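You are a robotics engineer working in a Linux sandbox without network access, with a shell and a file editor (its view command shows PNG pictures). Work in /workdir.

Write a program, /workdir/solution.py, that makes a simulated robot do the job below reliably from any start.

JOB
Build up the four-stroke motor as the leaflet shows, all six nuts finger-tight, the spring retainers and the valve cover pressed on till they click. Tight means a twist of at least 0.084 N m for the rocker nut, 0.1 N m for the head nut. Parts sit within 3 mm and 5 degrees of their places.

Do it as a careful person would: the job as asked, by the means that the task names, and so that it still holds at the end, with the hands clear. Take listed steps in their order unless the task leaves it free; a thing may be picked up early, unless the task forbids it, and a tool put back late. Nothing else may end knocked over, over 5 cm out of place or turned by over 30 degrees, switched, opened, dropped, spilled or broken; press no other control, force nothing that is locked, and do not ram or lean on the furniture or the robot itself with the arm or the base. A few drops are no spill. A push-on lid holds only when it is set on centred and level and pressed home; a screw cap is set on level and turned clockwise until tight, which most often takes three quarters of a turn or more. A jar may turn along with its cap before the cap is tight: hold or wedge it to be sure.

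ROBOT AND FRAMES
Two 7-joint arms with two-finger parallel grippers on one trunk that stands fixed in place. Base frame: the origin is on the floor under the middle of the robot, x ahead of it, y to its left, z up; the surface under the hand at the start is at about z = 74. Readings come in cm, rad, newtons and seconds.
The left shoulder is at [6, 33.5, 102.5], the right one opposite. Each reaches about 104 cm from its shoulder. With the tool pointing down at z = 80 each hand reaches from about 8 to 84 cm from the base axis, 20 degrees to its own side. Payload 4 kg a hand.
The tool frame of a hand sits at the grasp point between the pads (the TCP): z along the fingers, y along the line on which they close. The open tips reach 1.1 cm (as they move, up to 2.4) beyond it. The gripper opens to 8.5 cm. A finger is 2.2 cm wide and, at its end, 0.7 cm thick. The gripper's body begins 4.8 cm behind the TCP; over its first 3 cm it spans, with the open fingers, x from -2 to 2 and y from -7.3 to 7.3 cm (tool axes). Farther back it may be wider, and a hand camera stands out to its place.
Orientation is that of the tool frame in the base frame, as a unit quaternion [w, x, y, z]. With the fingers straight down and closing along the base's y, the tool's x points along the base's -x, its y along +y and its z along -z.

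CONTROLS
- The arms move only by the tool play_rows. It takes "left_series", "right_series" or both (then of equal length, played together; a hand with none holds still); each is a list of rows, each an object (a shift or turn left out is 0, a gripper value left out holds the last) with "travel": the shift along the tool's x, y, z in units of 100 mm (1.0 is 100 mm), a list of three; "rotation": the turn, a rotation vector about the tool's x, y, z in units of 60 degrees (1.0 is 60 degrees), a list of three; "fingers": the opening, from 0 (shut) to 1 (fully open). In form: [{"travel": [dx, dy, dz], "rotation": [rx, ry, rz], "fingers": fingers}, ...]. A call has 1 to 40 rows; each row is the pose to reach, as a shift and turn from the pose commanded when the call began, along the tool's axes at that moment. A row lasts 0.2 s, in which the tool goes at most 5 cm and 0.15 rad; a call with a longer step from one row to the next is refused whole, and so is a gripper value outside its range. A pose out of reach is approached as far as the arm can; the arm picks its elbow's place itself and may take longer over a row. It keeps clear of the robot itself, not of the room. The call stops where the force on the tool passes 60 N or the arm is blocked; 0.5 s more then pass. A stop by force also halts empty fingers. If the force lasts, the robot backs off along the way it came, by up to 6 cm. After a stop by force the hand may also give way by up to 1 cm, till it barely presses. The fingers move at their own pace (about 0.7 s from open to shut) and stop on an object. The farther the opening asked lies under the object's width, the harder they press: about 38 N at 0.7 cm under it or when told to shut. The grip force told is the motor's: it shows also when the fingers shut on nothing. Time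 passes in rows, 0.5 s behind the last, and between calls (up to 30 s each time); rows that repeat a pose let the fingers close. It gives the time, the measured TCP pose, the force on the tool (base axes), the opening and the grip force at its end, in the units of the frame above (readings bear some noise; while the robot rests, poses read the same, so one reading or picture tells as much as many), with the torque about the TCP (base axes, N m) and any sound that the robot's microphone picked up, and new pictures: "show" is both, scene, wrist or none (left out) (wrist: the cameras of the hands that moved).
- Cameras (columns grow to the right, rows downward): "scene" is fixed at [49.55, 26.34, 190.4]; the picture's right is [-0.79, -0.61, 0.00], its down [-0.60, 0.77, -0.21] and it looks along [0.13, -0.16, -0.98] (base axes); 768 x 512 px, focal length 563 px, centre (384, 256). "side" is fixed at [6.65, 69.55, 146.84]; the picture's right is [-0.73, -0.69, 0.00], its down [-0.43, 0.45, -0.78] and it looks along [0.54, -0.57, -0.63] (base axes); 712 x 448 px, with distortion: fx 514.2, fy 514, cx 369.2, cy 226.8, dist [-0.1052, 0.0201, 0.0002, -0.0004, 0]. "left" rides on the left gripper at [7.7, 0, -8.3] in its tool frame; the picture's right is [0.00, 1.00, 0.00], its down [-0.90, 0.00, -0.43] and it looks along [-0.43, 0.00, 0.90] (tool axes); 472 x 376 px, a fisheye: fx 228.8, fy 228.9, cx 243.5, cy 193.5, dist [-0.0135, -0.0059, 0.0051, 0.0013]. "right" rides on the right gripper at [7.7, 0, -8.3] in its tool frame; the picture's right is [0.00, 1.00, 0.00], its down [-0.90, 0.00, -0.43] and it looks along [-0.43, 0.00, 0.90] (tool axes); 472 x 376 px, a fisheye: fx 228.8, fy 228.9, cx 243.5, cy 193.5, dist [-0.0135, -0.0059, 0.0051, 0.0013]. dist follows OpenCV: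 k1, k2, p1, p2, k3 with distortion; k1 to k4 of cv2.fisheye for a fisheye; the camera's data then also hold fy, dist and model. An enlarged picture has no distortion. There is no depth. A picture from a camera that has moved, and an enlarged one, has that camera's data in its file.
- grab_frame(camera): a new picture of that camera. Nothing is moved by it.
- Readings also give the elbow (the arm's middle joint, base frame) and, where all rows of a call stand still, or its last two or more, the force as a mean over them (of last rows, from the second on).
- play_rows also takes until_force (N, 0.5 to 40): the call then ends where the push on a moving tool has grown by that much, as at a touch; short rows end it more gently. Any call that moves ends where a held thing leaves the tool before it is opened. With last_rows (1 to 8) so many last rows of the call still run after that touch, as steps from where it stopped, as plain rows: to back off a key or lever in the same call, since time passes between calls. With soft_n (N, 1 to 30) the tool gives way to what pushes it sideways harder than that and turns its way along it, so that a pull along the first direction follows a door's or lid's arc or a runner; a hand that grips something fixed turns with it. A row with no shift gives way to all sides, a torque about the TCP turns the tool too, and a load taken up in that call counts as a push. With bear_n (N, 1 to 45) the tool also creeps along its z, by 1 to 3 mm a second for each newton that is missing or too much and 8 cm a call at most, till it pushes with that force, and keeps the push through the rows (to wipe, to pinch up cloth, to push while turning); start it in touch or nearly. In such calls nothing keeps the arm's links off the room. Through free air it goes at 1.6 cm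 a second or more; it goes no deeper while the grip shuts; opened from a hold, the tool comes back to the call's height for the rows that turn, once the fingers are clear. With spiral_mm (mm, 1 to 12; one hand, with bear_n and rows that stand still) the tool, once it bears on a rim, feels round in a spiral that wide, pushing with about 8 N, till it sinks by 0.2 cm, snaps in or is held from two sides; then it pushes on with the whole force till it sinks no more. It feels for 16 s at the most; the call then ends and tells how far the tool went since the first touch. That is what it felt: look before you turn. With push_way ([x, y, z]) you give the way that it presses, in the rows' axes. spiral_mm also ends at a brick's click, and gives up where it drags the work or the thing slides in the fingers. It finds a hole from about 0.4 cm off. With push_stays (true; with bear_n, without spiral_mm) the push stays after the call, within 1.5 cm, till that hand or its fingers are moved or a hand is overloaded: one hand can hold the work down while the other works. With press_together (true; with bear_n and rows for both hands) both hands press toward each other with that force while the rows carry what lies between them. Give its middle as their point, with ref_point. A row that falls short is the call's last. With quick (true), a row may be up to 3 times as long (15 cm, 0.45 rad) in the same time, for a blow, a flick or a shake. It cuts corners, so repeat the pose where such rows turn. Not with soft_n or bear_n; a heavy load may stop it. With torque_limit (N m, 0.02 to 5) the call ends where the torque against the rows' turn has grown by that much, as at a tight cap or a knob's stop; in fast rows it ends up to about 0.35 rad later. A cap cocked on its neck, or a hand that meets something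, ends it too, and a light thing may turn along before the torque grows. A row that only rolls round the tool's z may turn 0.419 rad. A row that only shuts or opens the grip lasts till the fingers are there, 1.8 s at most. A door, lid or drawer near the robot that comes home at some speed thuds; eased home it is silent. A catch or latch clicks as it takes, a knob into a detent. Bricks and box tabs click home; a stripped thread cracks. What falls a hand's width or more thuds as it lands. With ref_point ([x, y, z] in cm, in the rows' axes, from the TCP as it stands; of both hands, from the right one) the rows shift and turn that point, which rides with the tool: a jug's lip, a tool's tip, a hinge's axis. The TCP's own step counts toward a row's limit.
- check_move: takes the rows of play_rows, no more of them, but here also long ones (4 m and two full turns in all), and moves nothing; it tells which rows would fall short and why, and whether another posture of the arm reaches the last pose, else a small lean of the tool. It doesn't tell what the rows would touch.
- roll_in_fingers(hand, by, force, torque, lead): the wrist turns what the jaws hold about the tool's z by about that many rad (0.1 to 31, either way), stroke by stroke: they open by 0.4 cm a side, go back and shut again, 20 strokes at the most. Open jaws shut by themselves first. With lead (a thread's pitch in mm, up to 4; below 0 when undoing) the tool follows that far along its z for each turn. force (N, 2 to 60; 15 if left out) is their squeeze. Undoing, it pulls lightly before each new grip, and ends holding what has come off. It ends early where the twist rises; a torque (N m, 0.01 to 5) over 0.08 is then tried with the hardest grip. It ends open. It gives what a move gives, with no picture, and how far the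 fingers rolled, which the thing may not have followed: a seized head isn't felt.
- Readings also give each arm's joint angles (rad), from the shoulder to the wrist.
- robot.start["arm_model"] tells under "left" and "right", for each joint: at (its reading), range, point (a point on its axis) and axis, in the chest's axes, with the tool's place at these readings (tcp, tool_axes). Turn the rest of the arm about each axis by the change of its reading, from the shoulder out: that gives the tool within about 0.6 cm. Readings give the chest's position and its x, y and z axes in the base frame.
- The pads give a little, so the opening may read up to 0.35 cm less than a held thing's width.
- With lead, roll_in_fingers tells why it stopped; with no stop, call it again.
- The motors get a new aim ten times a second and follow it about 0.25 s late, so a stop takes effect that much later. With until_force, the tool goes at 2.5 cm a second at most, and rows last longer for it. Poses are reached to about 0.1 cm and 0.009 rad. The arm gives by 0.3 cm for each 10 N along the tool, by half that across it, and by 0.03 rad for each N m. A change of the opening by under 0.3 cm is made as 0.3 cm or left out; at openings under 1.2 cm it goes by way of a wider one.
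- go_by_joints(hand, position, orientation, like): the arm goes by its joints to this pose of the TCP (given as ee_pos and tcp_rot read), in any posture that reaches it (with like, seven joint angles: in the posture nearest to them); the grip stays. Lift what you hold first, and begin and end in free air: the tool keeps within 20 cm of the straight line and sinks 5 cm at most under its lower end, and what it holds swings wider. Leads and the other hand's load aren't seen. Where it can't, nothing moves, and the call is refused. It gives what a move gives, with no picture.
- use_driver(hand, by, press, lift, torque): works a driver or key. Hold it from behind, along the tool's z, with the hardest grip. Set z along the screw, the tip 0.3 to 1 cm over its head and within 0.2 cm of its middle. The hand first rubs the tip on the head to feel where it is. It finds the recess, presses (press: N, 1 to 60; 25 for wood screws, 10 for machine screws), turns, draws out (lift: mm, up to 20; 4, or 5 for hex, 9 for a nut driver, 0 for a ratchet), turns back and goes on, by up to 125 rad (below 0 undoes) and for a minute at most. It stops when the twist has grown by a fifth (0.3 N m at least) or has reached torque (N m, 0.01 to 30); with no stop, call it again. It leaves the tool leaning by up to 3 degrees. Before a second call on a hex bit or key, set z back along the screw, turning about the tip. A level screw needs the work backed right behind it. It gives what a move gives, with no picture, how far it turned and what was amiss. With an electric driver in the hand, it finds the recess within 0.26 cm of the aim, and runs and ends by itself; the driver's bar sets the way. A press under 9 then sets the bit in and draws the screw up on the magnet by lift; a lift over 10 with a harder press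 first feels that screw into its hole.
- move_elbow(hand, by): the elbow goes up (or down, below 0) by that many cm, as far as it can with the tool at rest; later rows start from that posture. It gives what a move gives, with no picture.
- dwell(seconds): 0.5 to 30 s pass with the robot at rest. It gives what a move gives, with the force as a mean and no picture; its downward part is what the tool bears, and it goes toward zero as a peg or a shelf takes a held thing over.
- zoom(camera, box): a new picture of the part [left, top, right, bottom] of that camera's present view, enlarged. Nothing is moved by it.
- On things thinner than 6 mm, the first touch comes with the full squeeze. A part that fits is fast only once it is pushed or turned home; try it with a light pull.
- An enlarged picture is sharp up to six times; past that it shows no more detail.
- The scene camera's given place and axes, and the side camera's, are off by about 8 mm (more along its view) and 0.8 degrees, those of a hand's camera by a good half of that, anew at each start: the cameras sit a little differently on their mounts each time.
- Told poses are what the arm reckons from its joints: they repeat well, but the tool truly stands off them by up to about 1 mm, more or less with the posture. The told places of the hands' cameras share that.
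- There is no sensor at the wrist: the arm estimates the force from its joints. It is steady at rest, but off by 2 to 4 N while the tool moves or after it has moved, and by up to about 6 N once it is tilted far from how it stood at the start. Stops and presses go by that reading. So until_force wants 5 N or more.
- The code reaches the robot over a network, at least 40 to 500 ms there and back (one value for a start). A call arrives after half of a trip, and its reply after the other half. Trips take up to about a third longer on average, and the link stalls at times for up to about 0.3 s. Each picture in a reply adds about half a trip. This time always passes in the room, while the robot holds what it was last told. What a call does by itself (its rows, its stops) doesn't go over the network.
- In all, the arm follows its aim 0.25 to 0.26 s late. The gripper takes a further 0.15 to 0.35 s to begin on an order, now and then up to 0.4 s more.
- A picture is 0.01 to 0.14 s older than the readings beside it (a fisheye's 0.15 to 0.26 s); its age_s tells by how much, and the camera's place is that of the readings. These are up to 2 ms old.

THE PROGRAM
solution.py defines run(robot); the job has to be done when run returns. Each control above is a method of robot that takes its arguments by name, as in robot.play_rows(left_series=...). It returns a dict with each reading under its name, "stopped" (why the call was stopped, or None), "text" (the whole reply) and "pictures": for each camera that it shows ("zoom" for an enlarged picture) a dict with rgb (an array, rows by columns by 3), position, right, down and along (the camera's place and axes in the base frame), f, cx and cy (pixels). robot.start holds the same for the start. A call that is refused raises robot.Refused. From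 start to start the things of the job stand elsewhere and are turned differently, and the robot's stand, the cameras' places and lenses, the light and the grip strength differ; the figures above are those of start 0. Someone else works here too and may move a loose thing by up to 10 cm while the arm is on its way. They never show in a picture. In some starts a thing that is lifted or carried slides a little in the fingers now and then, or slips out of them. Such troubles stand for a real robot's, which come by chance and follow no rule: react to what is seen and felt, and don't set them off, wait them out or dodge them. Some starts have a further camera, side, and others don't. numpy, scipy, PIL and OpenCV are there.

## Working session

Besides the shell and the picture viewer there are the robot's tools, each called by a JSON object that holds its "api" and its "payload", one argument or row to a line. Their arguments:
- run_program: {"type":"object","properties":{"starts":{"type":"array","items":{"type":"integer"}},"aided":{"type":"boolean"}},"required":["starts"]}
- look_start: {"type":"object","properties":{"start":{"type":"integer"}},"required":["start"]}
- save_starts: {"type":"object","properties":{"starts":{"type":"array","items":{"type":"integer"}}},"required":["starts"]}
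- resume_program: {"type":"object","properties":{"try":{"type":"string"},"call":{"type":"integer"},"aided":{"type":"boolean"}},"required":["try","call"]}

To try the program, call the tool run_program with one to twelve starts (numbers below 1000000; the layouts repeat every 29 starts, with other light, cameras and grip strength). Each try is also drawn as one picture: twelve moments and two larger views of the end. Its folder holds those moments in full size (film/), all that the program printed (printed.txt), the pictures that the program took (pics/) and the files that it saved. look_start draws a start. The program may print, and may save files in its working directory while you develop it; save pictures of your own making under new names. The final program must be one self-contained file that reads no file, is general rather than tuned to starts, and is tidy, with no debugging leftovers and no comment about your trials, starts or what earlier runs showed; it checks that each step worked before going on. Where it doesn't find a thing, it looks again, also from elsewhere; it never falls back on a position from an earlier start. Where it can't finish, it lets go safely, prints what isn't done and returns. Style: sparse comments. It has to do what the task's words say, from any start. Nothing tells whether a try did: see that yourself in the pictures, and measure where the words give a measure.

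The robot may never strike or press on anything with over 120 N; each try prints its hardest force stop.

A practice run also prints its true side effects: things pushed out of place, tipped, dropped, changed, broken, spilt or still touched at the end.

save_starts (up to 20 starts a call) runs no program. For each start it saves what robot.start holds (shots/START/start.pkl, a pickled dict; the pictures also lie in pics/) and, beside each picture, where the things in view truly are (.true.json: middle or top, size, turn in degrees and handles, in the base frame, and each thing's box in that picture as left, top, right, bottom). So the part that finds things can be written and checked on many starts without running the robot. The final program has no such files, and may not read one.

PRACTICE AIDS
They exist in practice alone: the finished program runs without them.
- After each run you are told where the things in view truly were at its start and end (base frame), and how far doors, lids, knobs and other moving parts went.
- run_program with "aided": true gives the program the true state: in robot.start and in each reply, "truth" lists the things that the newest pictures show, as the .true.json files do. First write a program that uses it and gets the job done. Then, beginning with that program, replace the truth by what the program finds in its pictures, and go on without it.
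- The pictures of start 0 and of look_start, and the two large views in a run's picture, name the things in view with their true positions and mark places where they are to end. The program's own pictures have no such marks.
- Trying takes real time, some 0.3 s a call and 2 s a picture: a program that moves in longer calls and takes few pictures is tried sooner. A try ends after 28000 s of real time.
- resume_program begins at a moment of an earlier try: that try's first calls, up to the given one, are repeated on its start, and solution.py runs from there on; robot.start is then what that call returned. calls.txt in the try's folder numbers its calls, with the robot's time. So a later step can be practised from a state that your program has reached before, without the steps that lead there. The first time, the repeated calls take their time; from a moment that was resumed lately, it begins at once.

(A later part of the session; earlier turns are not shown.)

```bash
cd /workdir; cat src/30_arm.py src/40_terrain.py src/50_plan.py
```

```text
# ---------------------------------------------------------------- one arm

UPPER, FORE, HAND = 42.1, 31.4, 31.0
SPAN = 72.6
ELBOW_UP = [-0.55, 0.35, -0.5, 1.6, 0.15, 1.3, 1.5]


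def camera_pose(picture):
    axes = np.array([picture["right"], picture["down"], picture["along"]], float).T
    return Pose(picture["position"], turn(rotvec(axes)))


def between(a, b, stride=4.5, swing=0.14):
    """Poses that lead from a to b, a row apart."""
    spin = rotvec(a.R.T @ b.R)
    n = int(max(1, np.ceil(norm(b.p - a.p) / stride), np.ceil(norm(spin) / swing)))
    return [Pose(a.p + (b.p - a.p) * i / n, a.R @ turn(spin * i / n)) for i in range(1, n + 1)]


def lean(pose):
    """The turn that takes a tool from straight down to this pose's slant."""
    return rotvec(tipping(-UP, pose.R[:, 2]))


def mount_error(views):
    """How the camera sits off its given place, from pictures of the pads at several openings."""
    tool, camera = views[0].tool, views[0].pose
    sights = [(view, pads_shape(round(view.width, 2)), ()) for view in views]
    guesses = [tool.moved(depth * camera.R[:, 2]) for depth in np.linspace(-1.5, 1.5, 7)]
    fits = []
    for _, pads in search(views[1], sights[1][1], guesses, 1.4, 0.04) + search(views[2], sights[2][1], guesses, 1.4, 0.04):
        for reach in (0.35, 0.2):
            pads = fit(sights, pads, vec(0.4, 0.4, 0.5, 0.008, 0.008, 0.008), reach=reach, pivot=tool.inv()(camera.p), prior=tool)
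        fits.append((np.mean([agreement(view, shape, pads)[0] for view, shape, _ in sights]), pads))
    quality, pads = max(fits, key=lambda item: item[0])
    return quality, camera.inv() @ tool @ pads.inv() @ camera


class Arm:
    def __init__(self, robot, side):
        self.robot, self.side = robot, side
        self.sign = 1 if side == "left" else -1
        self.shoulder = np.array(robot.start["chest position"]) + robot.start["arm_model"][side]["point"][1]
        self.note(robot.start)
        self.lens = robot.start["pictures"][side]
        self.mount = self.pose.inv() @ camera_pose(self.lens)
        self.mount_error = Pose()
        self.home = Pose((40, 46 * self.sign, 106), downward(np.pi))

    def note(self, reply, aim=None):
        def reading(name):
            return np.array(reply[f"{self.side}_{name}"], float)

        self.pose = Pose(reading("ee_pos"), Rotation.from_quat(np.roll(reading("tcp_rot"), -1)).as_matrix())
        self.force, self.width = reading("ft_force"), float(reading("grip_width"))
        self.text, self.stopped = reply["text"], reply["stopped"]
        self.aim = aim if aim and "is now the measured" not in self.text and self.is_at(aim, 1.5) else self.pose
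        if "left the tool" in (self.stopped or ""):
            raise Lost("the part slipped out")

    def is_at(self, pose, within=0.3):
        return norm(pose.p - self.pose.p) < within and norm(rotvec(pose.R.T @ self.pose.R)) < 0.04

    def posture(self, pose):
        """With the elbow up: the shoulder's distance from the wrist, and the wrist's bend and roll."""
        z = pose.R[:, 2]
        out = pose.p - HAND * z - self.shoulder
        span = norm(out)
        along = min((UPPER ** 2 - FORE ** 2 + span ** 2) / (2 * span), UPPER - 0.1)
        elbow = out * along / span + unit(UP - out * out[2] / span ** 2) * np.sqrt(UPPER ** 2 - along ** 2)
        forearm = unit(out - elbow)
        hinge = unit(np.cross(UP, out))
        bend = np.cross(forearm, z)
        roll = np.arctan2(-bend @ pose.R[:, 0], -bend @ pose.R[:, 1])
        return span, np.arccos(forearm @ z) * np.sign(bend @ hinge), roll

    def within_reach(self, pose, pivot=None):
        """The pose, leant toward the shoulder about the pivot as far as the arm's length asks for."""
        axis = unit(np.cross(pose.p - self.shoulder, UP))
        for _ in range(100):
            if norm(pose.p - HAND * pose.R[:, 2] - self.shoulder) <= SPAN:
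                break
            pose = pose.turned(turn(0.005 * axis), pivot)
        return pose

    def route(self, *corners, fineness=1):
        """Poses from corner to corner; the hand turns the way round that the wrist allows."""
        def yaw(pose):
            plain = heading(-(turn(lean(pose)).T @ pose.R)[:, 0])
            rough = np.pi + heading(pose.p - self.shoulder) - self.posture(pose)[2]
            return rough + wrap(plain - rough)

        path = []
        for a, b in zip(corners, corners[1:]):
            (lean_a, lean_b), (yaw_a, yaw_b) = map(lean, (a, b)), map(yaw, (a, b))
            n = fineness * int(np.ceil(max(0.1, norm(b.p - a.p) / 4.0, np.hypot(norm(lean_b - lean_a), yaw_b - yaw_a) / 0.13)))
            path += [Pose(a.p + t * (b.p - a.p), turn(lean_a + t * (lean_b - lean_a)) @ downward(yaw_a + t * (yaw_b - yaw_a)))
                     for t in np.arange(1, n + 1) / n]
        return path

    def play(self, path, width=None, **options):
        grip = {} if width is None else {"fingers": float(np.clip(width / 8.5, 0, 1))}
        rows = [{"travel": (step.p / 10).tolist(), "rotation": (rotvec(step.R) * 3 / np.pi).tolist(), **grip}
                for step in (self.aim.inv() @ pose for pose in path)]
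        reply = self.robot.play_rows(**{f"{self.side}_series": rows}, **options)
        self.note(reply, None if reply["stopped"] or "bear_n" in options else path[-1])

    def settle(self):
        for _ in range(5):
            before = self.pose
            self.note(self.robot.dwell(seconds=0.5), self.aim)
            if norm(self.pose.p - before.p) < 0.06:
                break
        if not self.is_at(self.aim, 0.12):
            self.aim = Pose(self.pose.p, self.aim.R)

    def follow(self, path, width=None):
        """Plays a path of any length, and takes it up again where the arm lags behind."""
        goal, stalls = path[-1], 0
        while stalls < 3:
            self.play((path + [goal])[:40], width)
            if self.stopped:
                break
            if self.aim is goal:
                return
            gaps = [norm(pose.p - self.aim.p) + 10 * norm(rotvec(pose.R.T @ self.aim.R)) for pose in path[:40]]
            reached = int(np.argmin(gaps))
            stalls += reached < 38
            path = between(self.aim, path[reached])[:-1] + path[reached:]
        raise Trouble(f"the {self.side} arm did not get through")

    def move(self, pose, width=None, stride=4.5):
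        self.follow(between(self.aim, pose, stride), width)

    def fingers(self, width):
        self.play([self.aim], width)

    def feel(self, pose, stride, force=6):
        """Goes toward the pose, and tells whether it met something on the way."""
        way = unit(pose.p - self.aim.p)
        for attempt in range(8):
            start, aim, path = self.pose, self.aim, between(self.aim, pose, stride)
            self.play(path[:40], until_force=force)
            if "on the row's line" in self.text:
                self.aim = Pose(aim.p + way * ((self.pose.p - aim.p) @ way), pose.R)
            if self.stopped and attempt and (self.pose.p - start.p) @ way < 0.1:
                return True
            if not self.stopped and len(path) <= 40:
                break
        return bool((pose.p - self.pose.p) @ way > 0.13)

    def unfold(self, pose):
        """Goes by the joints into the elbow-up posture."""
        quaternion = np.roll(Rotation.from_matrix(pose.R).as_quat(), 1).tolist()
        self.note(self.robot.go_by_joints(hand=self.side, position=pose.p.tolist(), orientation=quaternion, like=ELBOW_UP), pose)

    def pixel(self, points):
        """Where points show in the hand camera's wide picture."""
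        local = (self.pose @ self.mount @ self.mount_error).inv()(points)
        side = np.linalg.norm(local[:, :2], axis=1) + 1e-9
        angle = np.arctan2(side, local[:, 2])
        bent = angle * np.polyval([*self.lens["dist"][::-1], 1], angle ** 2)
        return local[:, :2] * (bent / side)[:, None] * (self.lens["f"], self.lens["fy"]) + (self.lens["cx"], self.lens["cy"])

    def zoom(self, points):
        """An enlarged picture that takes in these points."""
        pixels, size = self.pixel(np.array(points, float)), vec(*self.lens["rgb"].shape[1::-1])
        low = np.clip(np.floor(pixels.min(axis=0)), 0, size - 24)
        high = np.clip(np.ceil(pixels.max(axis=0)), low + 24, size)
        picture = self.robot.zoom(camera=self.side, box=[int(v) for v in (*low, *high)])["pictures"]["zoom"]
        return View(picture["rgb"], camera_pose(picture) @ self.mount_error, picture["f"],
                    (picture["cx"] - 0.5, picture["cy"] - 0.5), self.pose, self.width)

    def look(self, centre, radius):
        axes = (self.pose @ self.mount).R.T[:2]
        return self.zoom(centre + radius * np.vstack([axes, -axes]))

    def overview(self, x, y, half):
        """A sharp picture of a square of the table."""
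        centre, cross = vec(x, y, TABLE), (half / 2 + 1) * np.array([EX, -EX, EY, -EY])
        return merge([self.zoom(centre + half / 2 * vec(dx, dy, 0) + cross) for dx, dy in ((-1, -1), (-1, 1), (1, 1), (1, -1))], centre, half)

    def calibrate(self):
        self.mount_error, views = Pose(), []
        self.settle()
        for width in (8.5, 5.0, 2.0):
            self.fingers(width)
            y = width / 2 + 1.2
            views.append(self.zoom(self.pose([(1.1, y, -2.8), (1.1, -y, -2.8), (-1.1, 0, -2.6), (1.1, 0, 3.2)])))
        quality, self.mount_error = mount_error(views)
        return quality > 0.7


# ---------------------------------------------------------------- what stands in the way

CORNER, EXTENT, CELL = vec(20, -76), vec(90, 156), 0.1
MARGINS = (0.0, 0.1, 0.3, 0.6, 1.0, 1.6)
CEILING = 29.0


def clutter_map(views, bodies):
    """Heights of all that is neither table nor one of the bodies: what is left once the rays to bare wood are cut out."""
    cell, heights = 0.3, np.concatenate([np.arange(0.5, 4, 0.5), np.arange(4, CEILING + 0.1, 1.0)])
    size = (EXTENT / cell).astype(int)
    seen, clear = np.zeros((2, len(heights), *size), bool)
    for view in views:
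        explained = view.cover(bodies, 0.45)
        odd = np.uint8(view.colours["foreign"] & ~explained)
        odd = cv2.morphologyEx(cv2.morphologyEx(odd, cv2.MORPH_OPEN, np.ones((5, 5))), cv2.MORPH_CLOSE, np.ones((13, 13)))
        state = np.uint8(np.where(view.cover([view.hand], 0.3) | (view.rgb.max(axis=2) == 0), 0, 1 + odd))
        for k, height in enumerate(heights):
            first, right, below = view.pixel(level(CORNER + cell * vec((0.5, 0.5), (0.5, 1.5), (1.5, 0.5)), TABLE + height))
            layer = cv2.warpAffine(state, np.column_stack([right - first, below - first, first]), size[::-1].tolist(),
                                   flags=cv2.INTER_NEAREST | cv2.WARP_INVERSE_MAP)
            clear[k] |= layer == 1
            seen[k] |= layer == 2
    labels = ndimage.label(seen & ~clear)[0]
    solid = np.isin(labels, labels[0][labels[0] > 0])
    for k in range(1, len(heights)):
        solid[k] |= solid[k - 1] & ~clear[k]
    top = np.float32((solid * (heights[:, None, None] + 0.5)).max(axis=0))
    return cv2.resize(cv2.morphologyEx(top, cv2.MORPH_OPEN, np.ones((3, 3))), None, fx=3, fy=3, interpolation=cv2.INTER_NEAREST)


class Terrain:
    """Heights over the table, as they are and widened by each of the margins."""

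    def __init__(self, clutter, parts):
        height = clutter.copy()
        bodies = sorted((part.pose(body) for part in parts for body in part.kind.shape.bodies), key=lambda body: body[:, 2].max())
        drawn = np.zeros_like(height)
        for body in bodies:
            outline = cv2.convexHull(np.int32(((body[:, :2] - CORNER) / CELL - 0.5)[:, ::-1] * 16))
            cv2.fillConvexPoly(drawn, outline, float(body[:, 2].max() - TABLE), shift=4)
        self.layers = [np.maximum(height, drawn)]
        for i in range(1, round(MARGINS[-1] / CELL) + 1):
            height = cv2.dilate(height if i > 1 else self.layers[0], cv2.getStructuringElement((cv2.MORPH_RECT, cv2.MORPH_CROSS)[i % 2], (3, 3)))
            if np.isclose(MARGINS, i * CELL).any():
                self.layers.append(height)

    def depth(self, points, layer):
        """How far the points would have to rise to be clear."""
        i, j = np.clip((points[:, :2] - CORNER) / CELL, 0, vec(*self.layers[0].shape) - 1).astype(int).T
        return float(np.max(self.layers[layer][i, j] + TABLE - points[:, 2]))

    def room(self, tool, width):
        """The number of margins that the hand keeps in this pose; 0 where it touches."""
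        fingers, wrist = tool(finger_shape(round(width, 1)).skin), tool(wrist_shape().skin)
        for layer in range(len(MARGINS) - 1):
            if self.depth(fingers, layer) > -0.04 or self.depth(wrist, min(layer + 3, len(MARGINS) - 1)) > -0.4:
                return layer
        return len(MARGINS) - 1

    def free_spots(self, radius):
        """Bare places on the table that both arms reach with ease, best first."""
        distance = cv2.distanceTransform(np.uint8(self.layers[0] < 0.1), cv2.DIST_L2, 3) * CELL
        spots = np.array([(x, y) for x in np.arange(38, 57, 2.0) for y in np.arange(-24, 25, 2.0)])
        room = distance[tuple(((spots - CORNER) / CELL).astype(int).T)] - radius
        merit = np.minimum(room, 8) - 0.08 * np.linalg.norm(spots - (50, 0), axis=1)
        return [spots[i] for i in np.argsort(-merit) if room[i] > 1]


# ---------------------------------------------------------------- choosing an arm and a hold

SLANTS = (0, 2, 4, 6, 9, 12, 16, 20, 25, 30, 35, 40, 45)
CRAMPED = (np.inf, 5.0, 2.0, 0.8, 0.3, 0.0)


@dataclass
class Plan:
    cost: float
    arm: Arm
    grip: Grip
    hold: Pose
    start: Pose
    goal: Pose


def slant(pose):
    return float(np.degrees(np.arccos(np.clip(abs(pose.R[2, 2]), 0, 1))))


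def holds(part, goal):
    """Tool poses in the part's frame that keep the pads off the ground, where it lies and where it is to go."""
    upright = part.pose.R[2, 2] > 0.9
    offsets = np.array([(x, 0, z) for x in np.arange(-0.95, 0.96, 0.05) for z in np.arange(0.1, 1.21, 0.05)])
    for grip in part.kind.grips:
        if grip.turning == upright and goal.R[2, 2] > 0.9 or not grip.turning and goal.R[2, 2] < 0.9:
            continue
        floors = [(part.pose.R[2], TABLE + 0.1 - part.pose.p[2]),
                  (UP, grip.floor) if goal.R[2, 2] > 0.9 else (goal.R[2], TABLE + 0.15 - goal.p[2])]
        angles = range(-180, 180, 5) if grip.turning else sorted({side * a for a in SLANTS for side in (-1, 1)})
        for flip, angle in itertools.product((0, np.pi), angles):
            R = downward(grip.yaw + flip, np.radians(angle))
            tips = grip.centre + offsets @ R.T
            fits = np.all([tips @ up - 1.1 * abs(R[:, 0] @ up) > floor - 1e-3 for up, floor in floors], axis=0)
            bite = np.minimum(offsets[:, 2], 1.1 - np.abs(offsets[:, 0]))
            merit = np.where(fits, bite - 0.1 * np.abs(offsets[:, 0]) + 0.01 * offsets[:, 2], -9)
            if merit.max() > 0 and max(R[:, 2] @ up for up, _ in floors) < -0.5:
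                yield grip, Pose(tips[merit.argmax()] - R[:, 2] * tip_depth(grip.width), R), 0.3 / bite[merit.argmax()]


def strain(arm, tool, rise, best_roll=0.0):
    """The cost of a tool pose for the arm, which must also be able to rise from it."""
    span = norm(tool.p + rise * UP - HAND * tool.R[:, 2] - arm.shoulder)
    if span > SPAN:
        return np.inf
    near, bend, roll = arm.posture(tool)
    if near < 34 or not 0.35 < bend < 1.95 or abs(roll) > 2.7:
        return np.inf
    return (slant(tool) / 18) ** 2 + 0.12 * max(0, span - 66) + 0.1 * (roll - best_roll) ** 2 + 2 * max(0, abs(bend - 1.2) - 0.5)


def alike(pose, period):
    if pose.R[2, 2] < 0.9:
        return [pose]
    return [pose @ flat(0, 0, 0, yaw) for yaw in np.arange(0, 2 * np.pi - 0.01, period or np.pi / 12)]


def choose(arms, terrain, part, goals, rise, final, best_roll=0.0):
    """The best way to take the part and bring it to one of the goals, or None."""
    def best(ranked, arm, hold, width, limit):
        choice = (limit, None)
        for cost, pose in ranked:
            if cost >= choice[0]:
                break
            tool = pose @ hold
            sight = np.linspace(tool(arm.mount.p), pose(part.kind.shape.centre), 12)[:-3]
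            cost += CRAMPED[terrain.room(tool, width)] + 2.5 * (terrain.depth(sight, 2) > 0)
            choice = min(choice, (cost, pose), key=lambda item: item[0])
        return choice

    def rank(arm, poses, hold, *needs):
        return sorted(((strain(arm, pose @ hold, *needs), pose) for pose in poses), key=lambda item: item[0])

    options, starts = [], alike(part.pose, part.kind.period)
    for (grip, hold, cost), arm in itertools.product(holds(part, goals[0]), arms):
        if slant(goals[0] @ hold) < (grip.slant + 0.5 if final or part.kind in (GASKET, HEAD) else 60):
            at_start, at_goal = rank(arm, starts, hold, 4.0 if part.kind is ROD else 2.0), rank(arm, goals, hold, rise, best_roll)
            options.append((cost + at_start[0][0] + at_goal[0][0], cost, arm, grip, hold, at_start, at_goal))
    plan = Plan(np.inf, *[None] * 5)
    for bound, cost, arm, grip, hold, at_start, at_goal in sorted(options, key=lambda option: option[0]):
        if bound >= plan.cost:
            break
        start_cost, start = best(at_start, arm, hold, grip.width + grip.gap, plan.cost - cost - at_goal[0][0])
        goal_cost, goal = best(at_goal, arm, hold, grip.width + 0.6, plan.cost - cost - start_cost) if start else (0, None)
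        if goal:
            plan = Plan(cost + start_cost + goal_cost, arm, grip, hold, start, goal)
    return plan if plan.arm else None
```

```bash
cd /workdir; cat src/60_bench.py src/70_job.py
```

```text
# ---------------------------------------------------------------- the bench

# Stations from which the table is surveyed: the tool's x, its tilt, and the x of the square that it looks at.
ROWS = ((44, 0.0, 46), (58, 0.15, 63), (79, 0.5, 79))
COLUMNS = {"left": (50, 30, 10), "right": (-46, -28, -10)}
STATIONS = [(side, y, *row) for side in COLUMNS for i, row in enumerate(ROWS) for y in COLUMNS[side][::-1 if i % 2 else 1]]
SURE, PLAUSIBLE = 0.5, 0.3


@dataclass
class Load:
    part: Part
    arm: Arm
    grip: Grip
    hold: Pose

    @property
    def pose(self):
        return self.arm.pose @ self.hold.inv()


class Bench:
    """What is known to lie on the table, and the ways to look at it and move it."""

    def __init__(self, robot):
        self.arms = {side: Arm(robot, side) for side in COLUMNS}
        self.parts, self.views, self.explained, self.doubts = [], [], [], []
        self.clutter, self.load = None, None

    def all_of(self, kind, mounted=False):
        return [part for part in self.parts if part.kind is kind and part.mounted == mounted]

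    def terrain(self, *without):
        return Terrain(self.clutter, [part for part in self.parts if part not in without])

    def screens(self, view, part):
        """All that may hide the part in this view."""
        near = [other.body for other in self.parts if other is not part
                and norm(other.centre - part.centre) < other.kind.shape.radius + part.kind.shape.radius + 5]
        held = [(self.load.part.kind.shape, self.load.pose)] if self.load and self.load.part is not part else []
        return near + held + [view.hand]

    # ------------------------------------------------------------ getting about

    def wake(self):
        for arm in self.arms.values():
            arm.unfold(Pose((44, 42 * arm.sign, 106), downward(arm.sign * np.pi / 2)))
        for arm in self.arms.values():
            for x, y in ((50, 44), (42, 30), (44, 14)):
                arm.follow(arm.route(arm.aim, Pose((x, y * arm.sign, 104), downward(np.pi))))
                if arm.calibrate():
                    break
            else:
                raise Trouble(f"the {arm.side} camera does not show the fingers")
            arm.follow(arm.route(arm.aim, arm.home), 8.5)

    def travel(self, arm, goal, width=None):
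        """Goes over all that stands in the way, no higher than it must."""
        for other in self.arms.values():
            if other is not arm and goal is not arm.home and not other.is_at(other.home, 2):
                self.travel(other, other.home)
        path = arm.route(arm.aim, goal) if self.clutter is None else self.way(arm, goal, width)
        arm.follow(path, width)
        arm.settle()

    def way(self, arm, goal, width):
        terrain = self.terrain()
        body = [finger_shape(round(w, 1)).skin[::3] for w in (arm.width, width or arm.width)] + [wrist_shape().skin]
        if self.load and self.load.arm is arm:
            body.append(self.load.hold.inv()(self.load.part.kind.shape.skin[::3]))
        body = np.vstack(body)

        def excess(poses, layer, room):
            return max(0, room + max(terrain.depth(arm.within_reach(pose)(body), layer) for pose in poses))

        def gate(pose, height):
            ends = [pose.moved(way * (height - pose.p[2]) / way[2]) for way in (UP, pose.R[:, 2])]
            return min(((3 * excess(between(pose, end, 1.5), 2, 0) + excess([end], -1, 1), end) for end in ends), key=lambda item: item[0])

        ways = []
        for height in np.arange(max(arm.pose.p[2], goal.p[2]), max(arm.pose.p[2], goal.p[2], 109) + 1, 2.0):
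            (leaving, up), (arriving, down) = gate(arm.pose, height), gate(goal, height)
            detour = [pose.moved(min(0, 56 - pose.p[0]) * EX) for pose in (up, down)]
            for corners in ([up, down], [up, *detour, down]):
                risk = leaving + arriving + excess(arm.route(*corners, fineness=2), -1, 1)
                ways.append((10 * risk + height + len(corners), corners))
            if min(cost for cost, _ in ways) <= height + 4:
                break
        corners = min(ways, key=lambda way: way[0])[1]
        path = [arm.within_reach(pose) for pose in arm.route(arm.aim, *corners, goal)]
        return [pose for a, b in zip([arm.aim] + path, path) for pose in between(a, b)]

    def park(self):
        for arm in self.arms.values():
            if not arm.is_at(arm.home, 2):
                self.travel(arm, arm.home)

    # ------------------------------------------------------------ looking

    def photograph(self, stations):
        views = []
        for side, y, x, tilt, middle in stations:
            self.travel(self.arms[side], Pose((x, y, 106), downward(np.pi, tilt)), 8.5)
            views.append(self.arms[side].overview(middle, y, 21))
        return views

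    def missing(self):
        return [kind for kind in LARGE + SMALL + (ROD,)
                for _ in range(kind.count - sum(part.kind is kind for part in self.parts))]

    def take_stock(self, views, fallen):
        found = detect(views, self.missing(), self.parts, self.doubts, fallen)
        self.parts += found
        for holder in (part for part in found if part.kind is HOLDER):
            rods = [Part(ROD, holder.pose @ Pose((x, 0, 0.6)), holder.quality) for x in (-2.35, 2.35)]
            self.parts += rods[:self.missing().count(ROD)]
        self.explained += [part.body for part in self.parts if part.pose not in [pose for _, pose in self.explained]]
        self.clutter = clutter_map(self.views, self.explained)

    def survey(self, fallen=False):
        self.views, self.explained = self.photograph(STATIONS), []
        self.parts = [part for part in self.parts if part.mounted or part.quality > SURE]
        self.take_stock(self.views, fallen)

    def look_around(self, spot, fallen):
        """Looks for what is missing from the stations that are nearest to the spot."""
        nearest = sorted(STATIONS, key=lambda station: norm(vec(station[4], station[1]) - spot[:2]))[:4]
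        self.take_stock(self.photograph([station for station in STATIONS if station in nearest]), fallen)

    def locate(self, arm, part, radius=1.2):
        """Takes a close look at a part that rests where it was last seen, or near; tells whether it is there."""
        shape = part.kind.shape
        view = arm.look(part.centre, shape.radius + radius)
        screens = self.screens(view, part)
        if part.kind is ROD and part.pose.R[2, 2] > 0.9:
            tilts = [turn(vec(a, b, 0)) for a in (-0.05, 0, 0.05) for b in (-0.05, 0, 0.05)]
            guesses, slack, radius = [Pose(part.pose.p, R @ about_z(part.pose.yaw)) for R in tilts], vec(0.3, 0.3, 0.02, 0.06, 0.06, 0), 0.7
        else:
            spread = 0 if not part.kind.period and part.pose.R[2, 2] > 0.9 else min(0.5, 0.7 / shape.radius)
            guesses, slack = [part.pose.turned(about_z(yaw), part.centre) for yaw in np.unique(np.linspace(-spread, spread, 7))], ON_TABLE
        ranked = search(view, shape, guesses, radius, np.clip(0.02 * shape.radius, 0.04, 0.1), screens)
        seen = [Part(part.kind, fit([(view, shape, screens)], pose, slack, reach=0.2)) for _, pose in ranked[:3]]
        quality, pose = max(((rating(view, one, screens), one.pose) for one in seen), key=lambda item: item[0], default=(0, None))
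        if quality > PLAUSIBLE:
            part.pose, part.quality = pose, quality
        return quality > PLAUSIBLE

    def gauge(self):
        """Measures how the load sits in the fingers."""
        load, arm = self.load, self.load.arm
        shape, expected = load.part.kind.shape, load.pose
        view = arm.look(expected(shape.centre), shape.radius + 0.6)
        sights, pivot = [(view, shape, [view.hand])], vec(*load.grip.centre)
        slack = vec(0.08, 0.03, 0.12, 0.015, 0.06, 0.015)
        swings = np.linspace(-1, 1, 7) * min(0.3, 1.2 / shape.radius)
        guesses = [expected.turned(turn(angle * arm.pose.R[:, 1]), expected(pivot)).raised(-drop)
                   for angle in swings for drop in (-0.3, 0, 0.3, 0.6)]
        guesses.sort(key=lambda pose: -agreement(view, shape, pose, [view.hand])[0])
        fits = [fit(sights, pose, slack, arm.pose.R, 0.25, pivot) for pose in [expected] + guesses[:3]]
        scores = [agreement(view, shape, pose, [view.hand])[0] for pose in fits]
        best = int(np.argmax(vec(0.06, 0, 0, 0) + scores))
        load.hold = fits[best].inv() @ arm.pose
        return scores[best]

    # ------------------------------------------------------------ taking and putting down

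    def stand_off(self, part, plan):
        """The tool's pose over a part from which it is looked at and taken."""
        tool = part.pose @ plan.hold
        top = part.pose(part.kind.shape.corners)[:, 2].max()
        clear = max(2.5, top + 1.2 - tool(finger_shape(round(plan.grip.width + plan.grip.gap, 1)).corners)[:, 2].min())
        return tool.moved(tool.R[:, 2] * clear / tool.R[2, 2])

    def take(self, part, plan):
        """Closes the fingers on a part that lies where the plan has it, and lifts it clear."""
        arm, grip, tool = plan.arm, plan.grip, part.pose @ plan.hold
        way = tool.R[:, 2]
        above = self.stand_off(part, plan)
        arm.follow(between(arm.aim, above) + between(above, tool.moved(-way * min(2.0, 0.7 * norm(above.p - tool.p))), 0.6))
        touched = arm.feel(tool, 0.3, 8)
        if touched and (tool.p - arm.pose.p) @ way > 0.3:
            arm.move(above)
            raise Trouble(f"something is in the way of the {part.kind.name}")
        arm.fingers(max(0, grip.width - grip.pinch))
        if not -0.35 < arm.width - grip.width < 0.3 or arm.width < max(0, grip.width - grip.pinch) + 0.1:
            arm.fingers(grip.width + grip.gap)
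            arm.move(above)
            raise Trouble(f"the fingers missed the {part.kind.name}")
        self.parts.remove(part)
        self.load = Load(part, arm, grip, plan.hold @ Pose(tool.inv()(arm.pose.p) * (1, 0, 1)))
        arm.move(arm.aim.raised(4.0 if part.kind is ROD else 1.5), stride=0.6)

    def let_go(self, pose, gap=None):
        """Opens the fingers and draws them off the part, which stays at the pose."""
        load, arm = self.load, self.load.arm
        load.part.pose, self.load = pose, None
        self.parts.append(load.part)
        arm.fingers(load.grip.width + (gap or load.grip.gap))
        above = arm.aim.raised(0.3)
        arm.follow([above] + between(above, arm.within_reach(self.stand_off(load.part, load)), 0.8))
        arm.settle()

    def put_down(self, goal):
        load, arm = self.load, self.load.arm
        self.travel(arm, (goal @ load.hold).raised(2.0))
        self.gauge()
        arm.move((goal @ load.hold).raised(0.7))
        arm.feel((goal @ load.hold).raised(-0.1), 0.15)
        self.let_go(goal)


# ---------------------------------------------------------------- the job

@dataclass
class Step:
    """Heights are over the carrier's base: where the part ends and where it starts to go on."""
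    kind: Kind
    carrier: Kind
    marks: Shape
    places: list
    seat: float
    entry: float
    rest: float = 0.0
    push: float = 0.0
    pitch: float = 0.0
    twist: float = 0.0


MIDDLE, STUD_ENDS, VALVE_GEAR = [(0, 0)], stud_ends_shape(), valve_gear_shape(0.1)
STEPS = (
    Step(GASKET, BLOCK, BLOCK.shape, MIDDLE, BLOCK_TOP, BLOCK_TOP + 4.1, rest=0.35),
    Step(HEAD, BLOCK, BLOCK.shape, MIDDLE, BLOCK_TOP + 0.2, BLOCK_TOP + 4.1),
    Step(HEAD_NUT, HEAD, STUD_ENDS, STUDS, 3.0, 3.9, rest=0.7, pitch=0.125, twist=0.18),
    Step(PLATE, HEAD, VALVE_GEAR, MIDDLE, 4.4, 7.5),
    Step(ROD, PLATE, PLATE.shape, ROD_HOLES, 2.05 - ROD_LENGTH, 0.25),
    Step(SPRING, HEAD, VALVE_GEAR, VALVES, 3.0, 6.45),
    Step(RETAINER, HEAD, VALVE_GEAR, VALVES, 5.2, 6.45, rest=0.2, push=25),
    Step(ROCKER, HEAD, VALVE_GEAR, ROCKER_STUDS, 6.4, 7.5),
    Step(ROCKER_NUT, HEAD, VALVE_GEAR, ROCKER_STUDS, 6.65, 7.5, rest=0.65, pitch=0.1, twist=0.15),
    Step(COVER, HEAD, HEAD.shape, MIDDLE, 3.0, 8.6, rest=0.3, push=30),
)
HOVER = 1.2
SIXTH = np.pi / 3


class Job(Bench):
    def carrier(self, step):
        return next(part for part in self.parts if part.kind is step.carrier)

    def seat(self, step, place, yaw=0.0):
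        return self.carrier(step).pose @ flat(*place, step.seat, yaw)

    # ------------------------------------------------------------ fetching

    def plan(self, step, place):
        """The easiest part to take, a plan for it, and whether that plan leads to its seat or only to a better place."""
        arms, seat = self.arms.values(), self.seat(step, place).raised(step.rest)
        rise, options = step.entry + HOVER - step.seat - step.rest, []
        for part in self.all_of(step.kind):
            terrain = self.terrain(part)
            plan = choose(arms, terrain, part, alike(seat, step.kind.period), rise, True, -2.0 * bool(step.pitch))
            options += [(plan.cost, part, plan, True)] if plan else []
            if step.kind not in (GASKET, ROD) and (not plan or plan.cost > 7):
                attitude = ON_ITS_SIDE if part.pose.R[2, 2] < -0.9 else UPRIGHT
                goals = [flat(*spot, TABLE, yaw) @ step.kind.resting(attitude)
                         for spot in terrain.free_spots(step.kind.shape.radius)[:1] for yaw in np.arange(24) * np.pi / 12]
                plan = goals and choose(arms, terrain, part, goals, 2.0, False)
                options += [(plan.cost + 4, part, plan, False)] if plan else []
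        if not options:
            raise Trouble(f"no way to take the {step.kind.name}")
        return min(options, key=lambda option: option[0] + 20 * max(0, SURE - option[1].quality))[1:]

    def fetch(self, step, place):
        """Ends with a part in the fingers in a hold that fits the seat; gives its yaw on the seat."""
        sighted = None
        for _ in range(12):
            if not self.all_of(step.kind):
                self.survey(fallen=True)
            part, plan, final = self.plan(step, place)
            arm, part.pose = plan.arm, plan.start
            if final and step.kind.shape.radius > 6.5 and sighted is not arm:
                self.travel(arm, (plan.goal @ plan.hold).raised(step.entry + HOVER - step.seat - step.rest), 8.5)
                self.sight(arm, step, place)
                sighted = arm
            self.travel(arm, self.stand_off(part, plan), plan.grip.width + plan.grip.gap)
            if not self.locate(arm, part):
                self.give_up_on(part)
            elif norm(part.pose.p - plan.start.p) < 0.7 and self.terrain(part).room(part.pose @ plan.hold, arm.width):
                self.take(part, plan)
                if final:
                    return (self.carrier(step).pose.inv() @ plan.goal).yaw
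                self.put_down(plan.goal)
        raise Trouble(f"the {step.kind.name} could not be fetched")

    def give_up_on(self, part):
        self.parts.remove(part)
        self.doubts.append(part)
        self.look_around(part.centre, fallen=True)

    # ------------------------------------------------------------ fitting

    def sight(self, arm, step, place):
        """Measures the carrier from where the arm is, around the seat."""
        carrier, large = self.carrier(step), step.kind.shape.radius > 6.5
        spot = vec(*place, step.entry - (3.0 if large else 0.6))
        view = arm.look(carrier.pose(spot), 9.0 if large else 2.5 if step.marks is STUD_ENDS else 4.5)
        screens = [screen for screen in self.screens(view, carrier) if screen[0] is not BLOCK.shape]
        slack = vec(0.15, 0.15, 0, 0, 0, 0 if step.marks is STUD_ENDS else 0.01)
        guesses = [carrier.pose] + [pose for _, pose in search(view, step.marks, [carrier.pose], 0.35, 0.04, screens, spot)]
        fits = [fit([(view, step.marks, screens)], pose, slack, reach=0.15, pivot=spot) for pose in guesses]
        quality, pose = max(((agreement(view, step.marks, pose, screens)[0], pose) for pose in fits), key=lambda item: item[0])
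        if quality > PLAUSIBLE:
            shift = pose @ carrier.pose.inv()
            for part in self.parts:
                if part.mounted or part is carrier:
                    part.pose = shift @ part.pose
        return quality

    def insert(self, step, place, yaw):
        """Lowers the load onto its seat, or as far as it goes without force."""
        load, arm = self.load, self.load.arm
        entry = step.entry - step.seat

        def tool(height):
            return (self.seat(step, place, yaw) @ load.hold).raised(height)

        def height():
            return arm.pose.p[2] - tool(0).p[2]

        def sink():
            if height() < step.rest + 1.0 or not arm.feel(arm.aim.raised(step.rest + 0.6 - height()), 0.3):
                arm.feel(arm.aim.raised(step.rest - 0.15 - height()), 0.12)
            return height() < step.rest + 0.13

        for attempt in range(4):
            self.travel(arm, tool(entry + HOVER))
            if step.kind.shape.radius < 6.5:
                self.sight(arm, step, place)
            self.gauge()
            arm.follow(between(arm.aim, tool(entry + 0.9)) + between(tool(entry + 0.9), tool(entry + 0.55), 0.12))
            drift = (arm.aim.p - arm.pose.p) * (1, 1, 0)
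            arm.move(tool(entry + 0.25).moved(drift), stride=0.1)
            if not arm.feel(arm.aim.raised(max(-0.85, step.rest - entry - 0.4)), 0.12) and sink() or height() < step.rest + 0.13:
                return
            arm.play([arm.aim], bear_n=8, spiral_mm=3, push_way=(-arm.aim.R[2]).tolist())
            if sink():
                return
            arm.move(arm.aim.raised(entry + HOVER - height()), stride=0.5)
        raise Trouble(f"the {step.kind.name} does not go on")

    def press(self, step):
        """Pushes the load down till it clicks."""
        arm = self.load.arm
        for _ in range(8):
            arm.move(arm.aim.raised(-0.2), stride=0.07)
            if "click" in arm.text:
                arm.move(arm.pose, stride=0.2)
                return
        raise Trouble(f"the {step.kind.name} does not click")

    def thread(self, step, seat):
        """Turns the held nut down its stud, stroke by stroke, and tightens it."""
        load, arm = self.load, self.load.arm
        grip, axis = load.grip, load.pose.p
        lead, turned = step.pitch / (2 * np.pi), 0.0

        def stroke(path, **options):
            yaws = np.unwrap([pose.yaw for pose in [arm.aim] + path])
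            arm.play(path, **options)
            return yaws[0] - yaws[1 + np.argmin([norm(rotvec(pose.R.T @ arm.pose.R)) for pose in path])]

        def upright():
            tips = vec(*axis[:2], seat.p[2] + max(0, step.rest - lead * turned) + grip.floor + 0.05)
            return arm.within_reach(Pose(tips + tip_depth(grip.width) * UP, downward(arm.aim.yaw + np.pi)), tips + 0.4 * UP)

        def roll(pose, by, sink):
            n = int(abs(by) / 0.4) + 1
            return [pose @ flat(0, 0, sink * by * i / n, by * i / n) for i in range(n + 1)]

        def wind_back(sixths):
            arm.fingers(grip.width + 0.7)
            arm.follow(between(arm.aim, upright())[:-1] + roll(upright(), -SIXTH * sixths, 0))

        def room():
            return 2.6 - arm.posture(arm.aim)[2]

        arm.move(arm.aim.raised(-0.08))
        for _ in range(3):
            if room() > 0.5:
                angles = np.arange(0.125, min(room(), 5), 0.125)
                turned += stroke([arm.within_reach(arm.aim.turned(about_z(-a), axis).raised(-lead * a), axis + UP) for a in angles], torque_limit=0.2)
        if not arm.feel(arm.aim.raised(0.5), 0.12):
            return False
        load.part.pose, load.part.mounted, self.load = seat, True, None
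        self.parts.append(load.part)
        for _ in range(16):
            wind_back(int((5.25 - room()) / SIXTH) + 0.5 * (arm.width > grip.width + 0.1))
            arm.fingers(grip.width - 0.2)
            axis = axis + 0.7 * arm.pose.R[:, 1] * ((arm.pose.p - arm.aim.p) @ arm.pose.R[:, 1])
            gain = stroke(roll(arm.aim, room(), lead), torque_limit=0.15)
            turned += gain
            if arm.stopped and lead * turned > step.rest - 0.1:
                break
        wind_back(round(arm.posture(arm.aim)[2] / SIXTH))
        for _ in range(3):
            arm.note(arm.robot.roll_in_fingers(hand=arm.side, by=4.0, lead=10 * step.pitch, torque=step.twist))
            if "rose to the torque" in (arm.stopped or ""):
                break
        arm.move(arm.within_reach(arm.aim.raised(3.0)), stride=0.8)
        arm.settle()
        return True

    def check(self, arm, part):
        """Tells whether the part is seen on its seat."""
        shape = part.kind.shape
        view = arm.look(part.centre if part.kind is not ROD else part.pose(10 * UP), min(shape.radius, 3.0 if part.kind is ROD else 99) + 1.5)
        screens = self.screens(view, part)
        guesses = [part.pose @ flat(0, 0, z, yaw) for z in (0, 0.3, 0.6) for yaw in (np.arange(4) * SIXTH / 4 if part.kind.period == SIXTH else [0])]
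        fits = [fit([(view, shape, screens)], pose, vec(0.08, 0.08, 0.2, 0.01, 0.01, 0.1), reach=0.25) for pose in guesses]
        quality, pose = max(((agreement(view, shape, pose, screens)[0], pose) for pose in fits), key=lambda item: item[0])
        return quality, part.pose.inv() @ pose

    def attempt(self, step, place):
        yaw = self.fetch(step, place)
        part, arm = self.load.part, self.load.arm
        self.insert(step, place, yaw)
        if step.pitch:
            if not self.thread(step, self.seat(step, place, yaw)):
                raise Trouble("no thread")
        else:
            if step.push:
                self.press(step)
            self.let_go(self.seat(step, place, yaw), 0.6)
        part.mounted = True
        _, offset = self.check(arm, part)
        if part.kind in (HEAD, PLATE):
            part.pose = part.pose @ flat(*offset.p[:2], 0, offset.yaw)

    def mount(self, step, place):
        for _ in range(4):
            try:
                return self.attempt(step, place)
            except Lost:
                load, self.load = self.load, None
                self.look_around(load.pose.p, fallen=True)
        raise Trouble(f"the {step.kind.name} keeps slipping")


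def run(robot):
    job = Job(robot)
    job.wake()
    job.survey()
    for step in STEPS:
        for place in step.places:
            job.mount(step, place)
    job.park()
```

```bash
cd /workdir; cat dev/dbg.py dev/b.py dev/lg.sh dev/tp.py; cat dev/skip.py; cat dev/ed.py
```

```text
# ======== development hooks
import time, pickle, zlib, base64, traceback, os
np.set_printoptions(precision=2, suppress=True, linewidth=220)
_log = open('log.txt', 'w'); META = []; D = dict(n=0, t=0, view=None, t0=time.time())
SKIP = ()
KN = {k.name: k for k in LARGE + SMALL + (ROD,)}
def log(*a): print(f"[{D['n']} {D['t']:.0f}s]", *a, file=_log, flush=True)
def extra(t): return ' | '.join(l.split('; the commanded pose now lies')[0].replace('the commanded pose is now the measured one', 'RESYNC') for l in t.split('\n') if l and not any(l.startswith(k) for k in ('left_', 'right_', 'chest', 'left joints', 'right joints', 'time_s', 'stops so far')))
def pp(P): return (P.p, P.R)
def pr(P): return f"{P.p} r{np.degrees(rotvec(P.R)).round(1)}"
class Spy:
    def __init__(s, robot):
        s._r = robot; s.start = dict(robot.start); s.Refused = robot.Refused
        if RESUME:
            D['n'] = RESUME['n']; s.start.update(s.dwell(seconds=.5)); s.start['pictures'] = {c: s.grab_frame(camera=c)['pictures'][c] for c in ('left', 'right')}
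    def __getattr__(s, k):
        f = getattr(s._r, k)
        def g(**kw):
            try: r = f(**kw)
            except Exception as e: log('REFUSED', k, str(e)[:300]); raise
            D['n'] += 1; D['t'] = r.get('time_s', D['t'])
            if k in ('play_rows', 'roll_in_fingers'):
                side = kw.get('hand') or ('left' if 'left_series' in kw else 'right'); rows = kw.get(side + '_series', [])
                o = {a: b for a, b in kw.items() if not a.endswith('series') and a != 'push_way'}
                log('   .', side[0], len(rows), o or '', f"g{rows[0]['fingers']*8.5:.1f}" if rows and 'fingers' in rows[0] else '', np.array(r[side + '_ee_pos']), 'e', (np.array(r[side + '_ee_pos']) - D.pop('goal').p if 'goal' in D else ''), 'F', np.array(r[side + '_ft_force']).round(1), 'M%.2f' % r[side + '_moment'][2], 'w', r[side + '_grip_width'], r[side + '_grip_force'], 'q7 %.1f' % r[side + '_joint angles'][6], extra(r['text'])[:230])
            if k == 'dwell' and 'arm' in D: log('   . dwell', np.array(r[D['arm'].side + '_ee_pos']), 'e', np.array(r[D['arm'].side + '_ee_pos']) - D['arm'].aim.p, extra(r['text'])[:80])
            return r
        return g
_zoom = Arm.zoom
def zoom(s, points):
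    v = _zoom(s, points); v.n = D['n']; D['view'] = v; return v
Arm.zoom = zoom
def shot(tag, job, part, before, after, q):
    v = D['view']
    META.append(dict(n=v.n, tag=tag, kind=part.kind.name, cam=pp(v.pose), f=v.f, c=v.centre, tool=pp(v.tool), w=v.width, before=pp(before), after=pp(after), q=q,
                     others=[(o.kind.name, *pp(o.pose)) for o in job.parts if o is not part] + ([(job.load.part.kind.name, *pp(job.load.pose))] if job.load and job.load.part is not part else [])))
    pickle.dump(META, open('meta.pkl', 'wb'))
    d = after.p - before.p
    log(tag, part.kind.name, 'q', q, 'd(base)', d, 'd(tool)', d @ v.tool.R, 'r(tool)', np.degrees(rotvec(after.R @ before.R.T) @ v.tool.R).round(1), 'at', after.p)
def hook(cls, name):
    def deco(f):
        old = getattr(cls, name); setattr(cls, name, lambda s, *a, **k: f(old, s, *a, **k))
    return deco
@hook(Arm, 'play')
def _(old, s, path, *a, **k):
    D['arm'] = s; D['goal'] = path[-1]; return old(s, path, *a, **k)
@hook(Bench, 'locate')
def _(old, s, arm, part, *a, **k):
    b = part.pose; r = old(s, arm, part, *a, **k); shot('locate', s, part, b, part.pose, round(float(part.quality), 2) if r else -1); return r
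@hook(Bench, 'gauge')
def _(old, s, *a, **k):
    b = s.load.pose; r = old(s, *a, **k); shot('gauge', s, s.load.part, b, s.load.pose, round(r, 2)); return r
@hook(Job, 'sight')
def _(old, s, arm, step, *a, **k):
    c = s.carrier(step); b = c.pose; r = old(s, arm, step, *a, **k); shot('sight', s, c, b, c.pose, round(r, 2)); return r
@hook(Job, 'check')
def _(old, s, arm, part, *a, **k):
    r = old(s, arm, part, *a, **k); shot('check', s, part, part.pose, part.pose @ r[1], round(r[0], 2)); return r
@hook(Job, 'plan')
def _(old, s, *a, **k):
    t = time.process_time(); r = part, p, final = old(s, *a, **k)
    log('PLAN', part.kind.name, part.centre, 'q%.2f' % part.quality, p.arm.side, 'final' if final else 'STAGE', 'cost %.1f' % p.cost, 'grip', part.kind.grips.index(p.grip), 'slant %.0f %.0f' % (slant(p.start @ p.hold), slant(p.goal @ p.hold)), 'roll %.1f %.1f' % (p.arm.posture(p.start @ p.hold)[2], p.arm.posture(p.goal @ p.hold)[2]), '%.1fs' % (time.process_time() - t)); return r
@hook(Bench, 'take_stock')
def _(old, s, views, *a, **k):
    c = s.clutter; old(s, views, *a, **k)
    if not s.views: s.clutter = c
    log('STOCK', ' '.join(f'{p.kind.name}({p.centre[0]:.0f},{p.centre[1]:.0f}){p.quality:.2f}' for p in s.parts if not p.mounted), 'MISSING', [k.name for k in s.missing()])
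    pickle.dump([dict(rgb=cv2.imencode('.jpg', v.rgb, [1, 97, cv2.IMWRITE_JPEG_SAMPLING_FACTOR, cv2.IMWRITE_JPEG_SAMPLING_FACTOR_444])[1], cam=pp(v.pose), f=v.f, c=v.centre, tool=pp(v.tool), w=v.width) for v in views], open(f"survey{D['n']}.pkl", 'wb'))
def plain(p): return (p.kind.name, *pp(p.pose), p.quality, p.mounted)
@hook(Job, 'mount')
def _(old, s, step, place):
    i = [(a, b) for a in STEPS for b in a.places].index((step, place))
    if RESUME and i < RESUME['i']: return
    if i >= UNTIL or i in SKIP: return
    pickle.dump(dict(n=D['n'], i=i, parts=[plain(p) for p in s.parts], clutter=zlib.compress(np.uint8(s.clutter[::3, ::3] * 2).tobytes()), err={k: pp(a.mount_error) for k, a in s.arms.items()}), open(f'state{i}.pkl', 'wb'))
    log('==== STEP', i, step.kind.name, place, 'real %.0f' % (time.time() - D['t0'])); return old(s, step, place)
if RESUME:
    RESUME = pickle.loads(base64.b64decode(RESUME))
    @hook(Bench, 'wake')
    def _(old, s):
        for k, a in s.arms.items(): a.mount_error = Pose(*RESUME['err'][k])
        s.parts = [Part(KN[a], Pose(p, R), q, m) for a, p, R, q, m in RESUME['parts']]
        s.clutter = np.float32(np.frombuffer(zlib.decompress(RESUME['clutter']), np.uint8).reshape(300, 520).repeat(3, 0).repeat(3, 1) / 2); D['skip'] = 1
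    @hook(Bench, 'survey')
    def _(old, s, *a, **k):
        if not D.pop('skip', 0): old(s, *a, **k)
_run = run
def run(robot):
    try: _run(Spy(robot))
    except Exception as e: log(traceback.format_exc()); print('EXC', repr(e)[:100])
    log('END real %.0f' % (time.time() - D['t0']))
"""b.py [until] [try_dir step] [extra.py]: builds solution.py with hooks"""
import sys,glob,base64,pickle
a=sys.argv[1:]; ex=[x for x in a if x.endswith('.py')]; a=[x for x in a if x not in ex]
s=''.join(open(f).read() for f in sorted(glob.glob('/workdir/src/*.py')))
R=None
if len(a)>2:
    raw=open(f'/workdir/runs/{a[1]}/state{a[2]}.pkl','rb').read(); R=base64.b64encode(raw).decode(); print('resume call',pickle.loads(raw)['n'])
s+=f'\nUNTIL={a[0] if a else 99}\nRESUME={R!r}\n'+open('/workdir/dev/dbg.py').read()+''.join(open(f).read() for f in ex)
open('/workdir/solution.py','w').write(s); compile(s,'s','exec')
#!/bin/bash
# lg.sh RUN START [from-step] [to-step] [v]
f=/workdir/runs/$(printf %03d $1)_start$2/log.txt
awk -v a=${3:--1} -v b=${4:-99} 'BEGIN{s=-1} /==== STEP/{s=$5} s>=a&&s<=b' $f | sed -E 's/stopped in row ([0-9]+) \((left|right) hand\): the force on the tool changed[^|]*/TOUCH\1/; s/ +/ /g; s/\[ /[/g' | if [ -z "$5" ]; then grep -v '\] \. [lr] '; else cat; fi | cut -c1-${W:-230}
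from t8 import *
import time
class FA(Arm):
    def __init__(s,side):
        s.side=side; s.sign=1 if side=='left' else -1; s.shoulder=vec(6,33.54*s.sign,102.5); s.mount=Pose((7.7,0,-8.3))
def job(n):
    V=survey(n); F=[]
    for p in sorted(det(n),key=lambda p:-p.quality):
        if sum(q.kind is p.kind for q in F)<p.kind.count: F.append(p)
    J=Job.__new__(Job); J.arms={s:FA(s) for s in ('left','right')}; J.parts=F
    for h in [p for p in F if p.kind is HOLDER]: F+= [Part(ROD, h.pose @ Pose((x, 0, 0.6)), h.quality) for x in (-2.35, 2.35)]
    J.clutter=clutter_map(V,[p.body for p in F]); return J
def dry(J):
    out=[]
    for step in STEPS:
        for place in step.places:
            for k in range(3):
                t=time.time()
                try: part,p,final=J.plan(step,place)
                except Trouble as e: out.append(f'{step.kind.name}: FAIL {[q.centre.round() for q in J.all_of(step.kind)]}'); break
                out.append(f"{step.kind.name}({part.centre[0]:.0f},{part.centre[1]:.0f}){p.arm.side[0]}{'' if final else ' STAGE'} c{p.cost:.1f} g{part.kind.grips.index(p.grip)} s{slant(p.start@p.hold):.0f}/{slant(p.goal@p.hold):.0f} {time.time()-t:.0f}s")
                part.pose=p.goal.raised(-step.rest*final); part.mounted=final
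                if final: break
    return out
if __name__=='__main__':
    for n in eval(sys.argv[1]): print(n,'; '.join(dry(job(n))),flush=True)
import zlib
def from_state(run,s,i):
    R=pickle.load(open(f'/workdir/runs/{run:03d}_start{s}/state{i}.pkl','rb')); KN['push rod']=ROD
    J=Job.__new__(Job); J.arms={s:FA(s) for s in ('left','right')}; J.load=None
    J.parts=[Part(KN[a], Pose(p, Rr), q, m) for a, p, Rr, q, m in R['parts']]
    J.clutter=np.float32(np.frombuffer(zlib.decompress(R['clutter']), np.uint8).reshape(300, 520).repeat(3, 0).repeat(3, 1) / 2); return J
def show(J,f='v/a.png'):
    T=J.terrain(); im=cv2.applyColorMap(np.uint8(np.sqrt(T.layers[0]/30)*255),cv2.COLORMAP_TURBO)[::-1,::-1,::-1]; return np.ascontiguousarray(im)
SKIP = (2, 3, 4, 5)
def rep(f,a,b,n=None):
    f='/workdir/src/'+f; s=open(f).read(); assert a in s,a
    open(f,'w').write(s.replace(a,b))
def block(f,start,end,new):
    f='/workdir/src/'+f; s=open(f).read(); i=s.index(start); j=s.index(end,i+1) if end else len(s)
    open(f,'w').write(s[:i]+new+s[j:])
```

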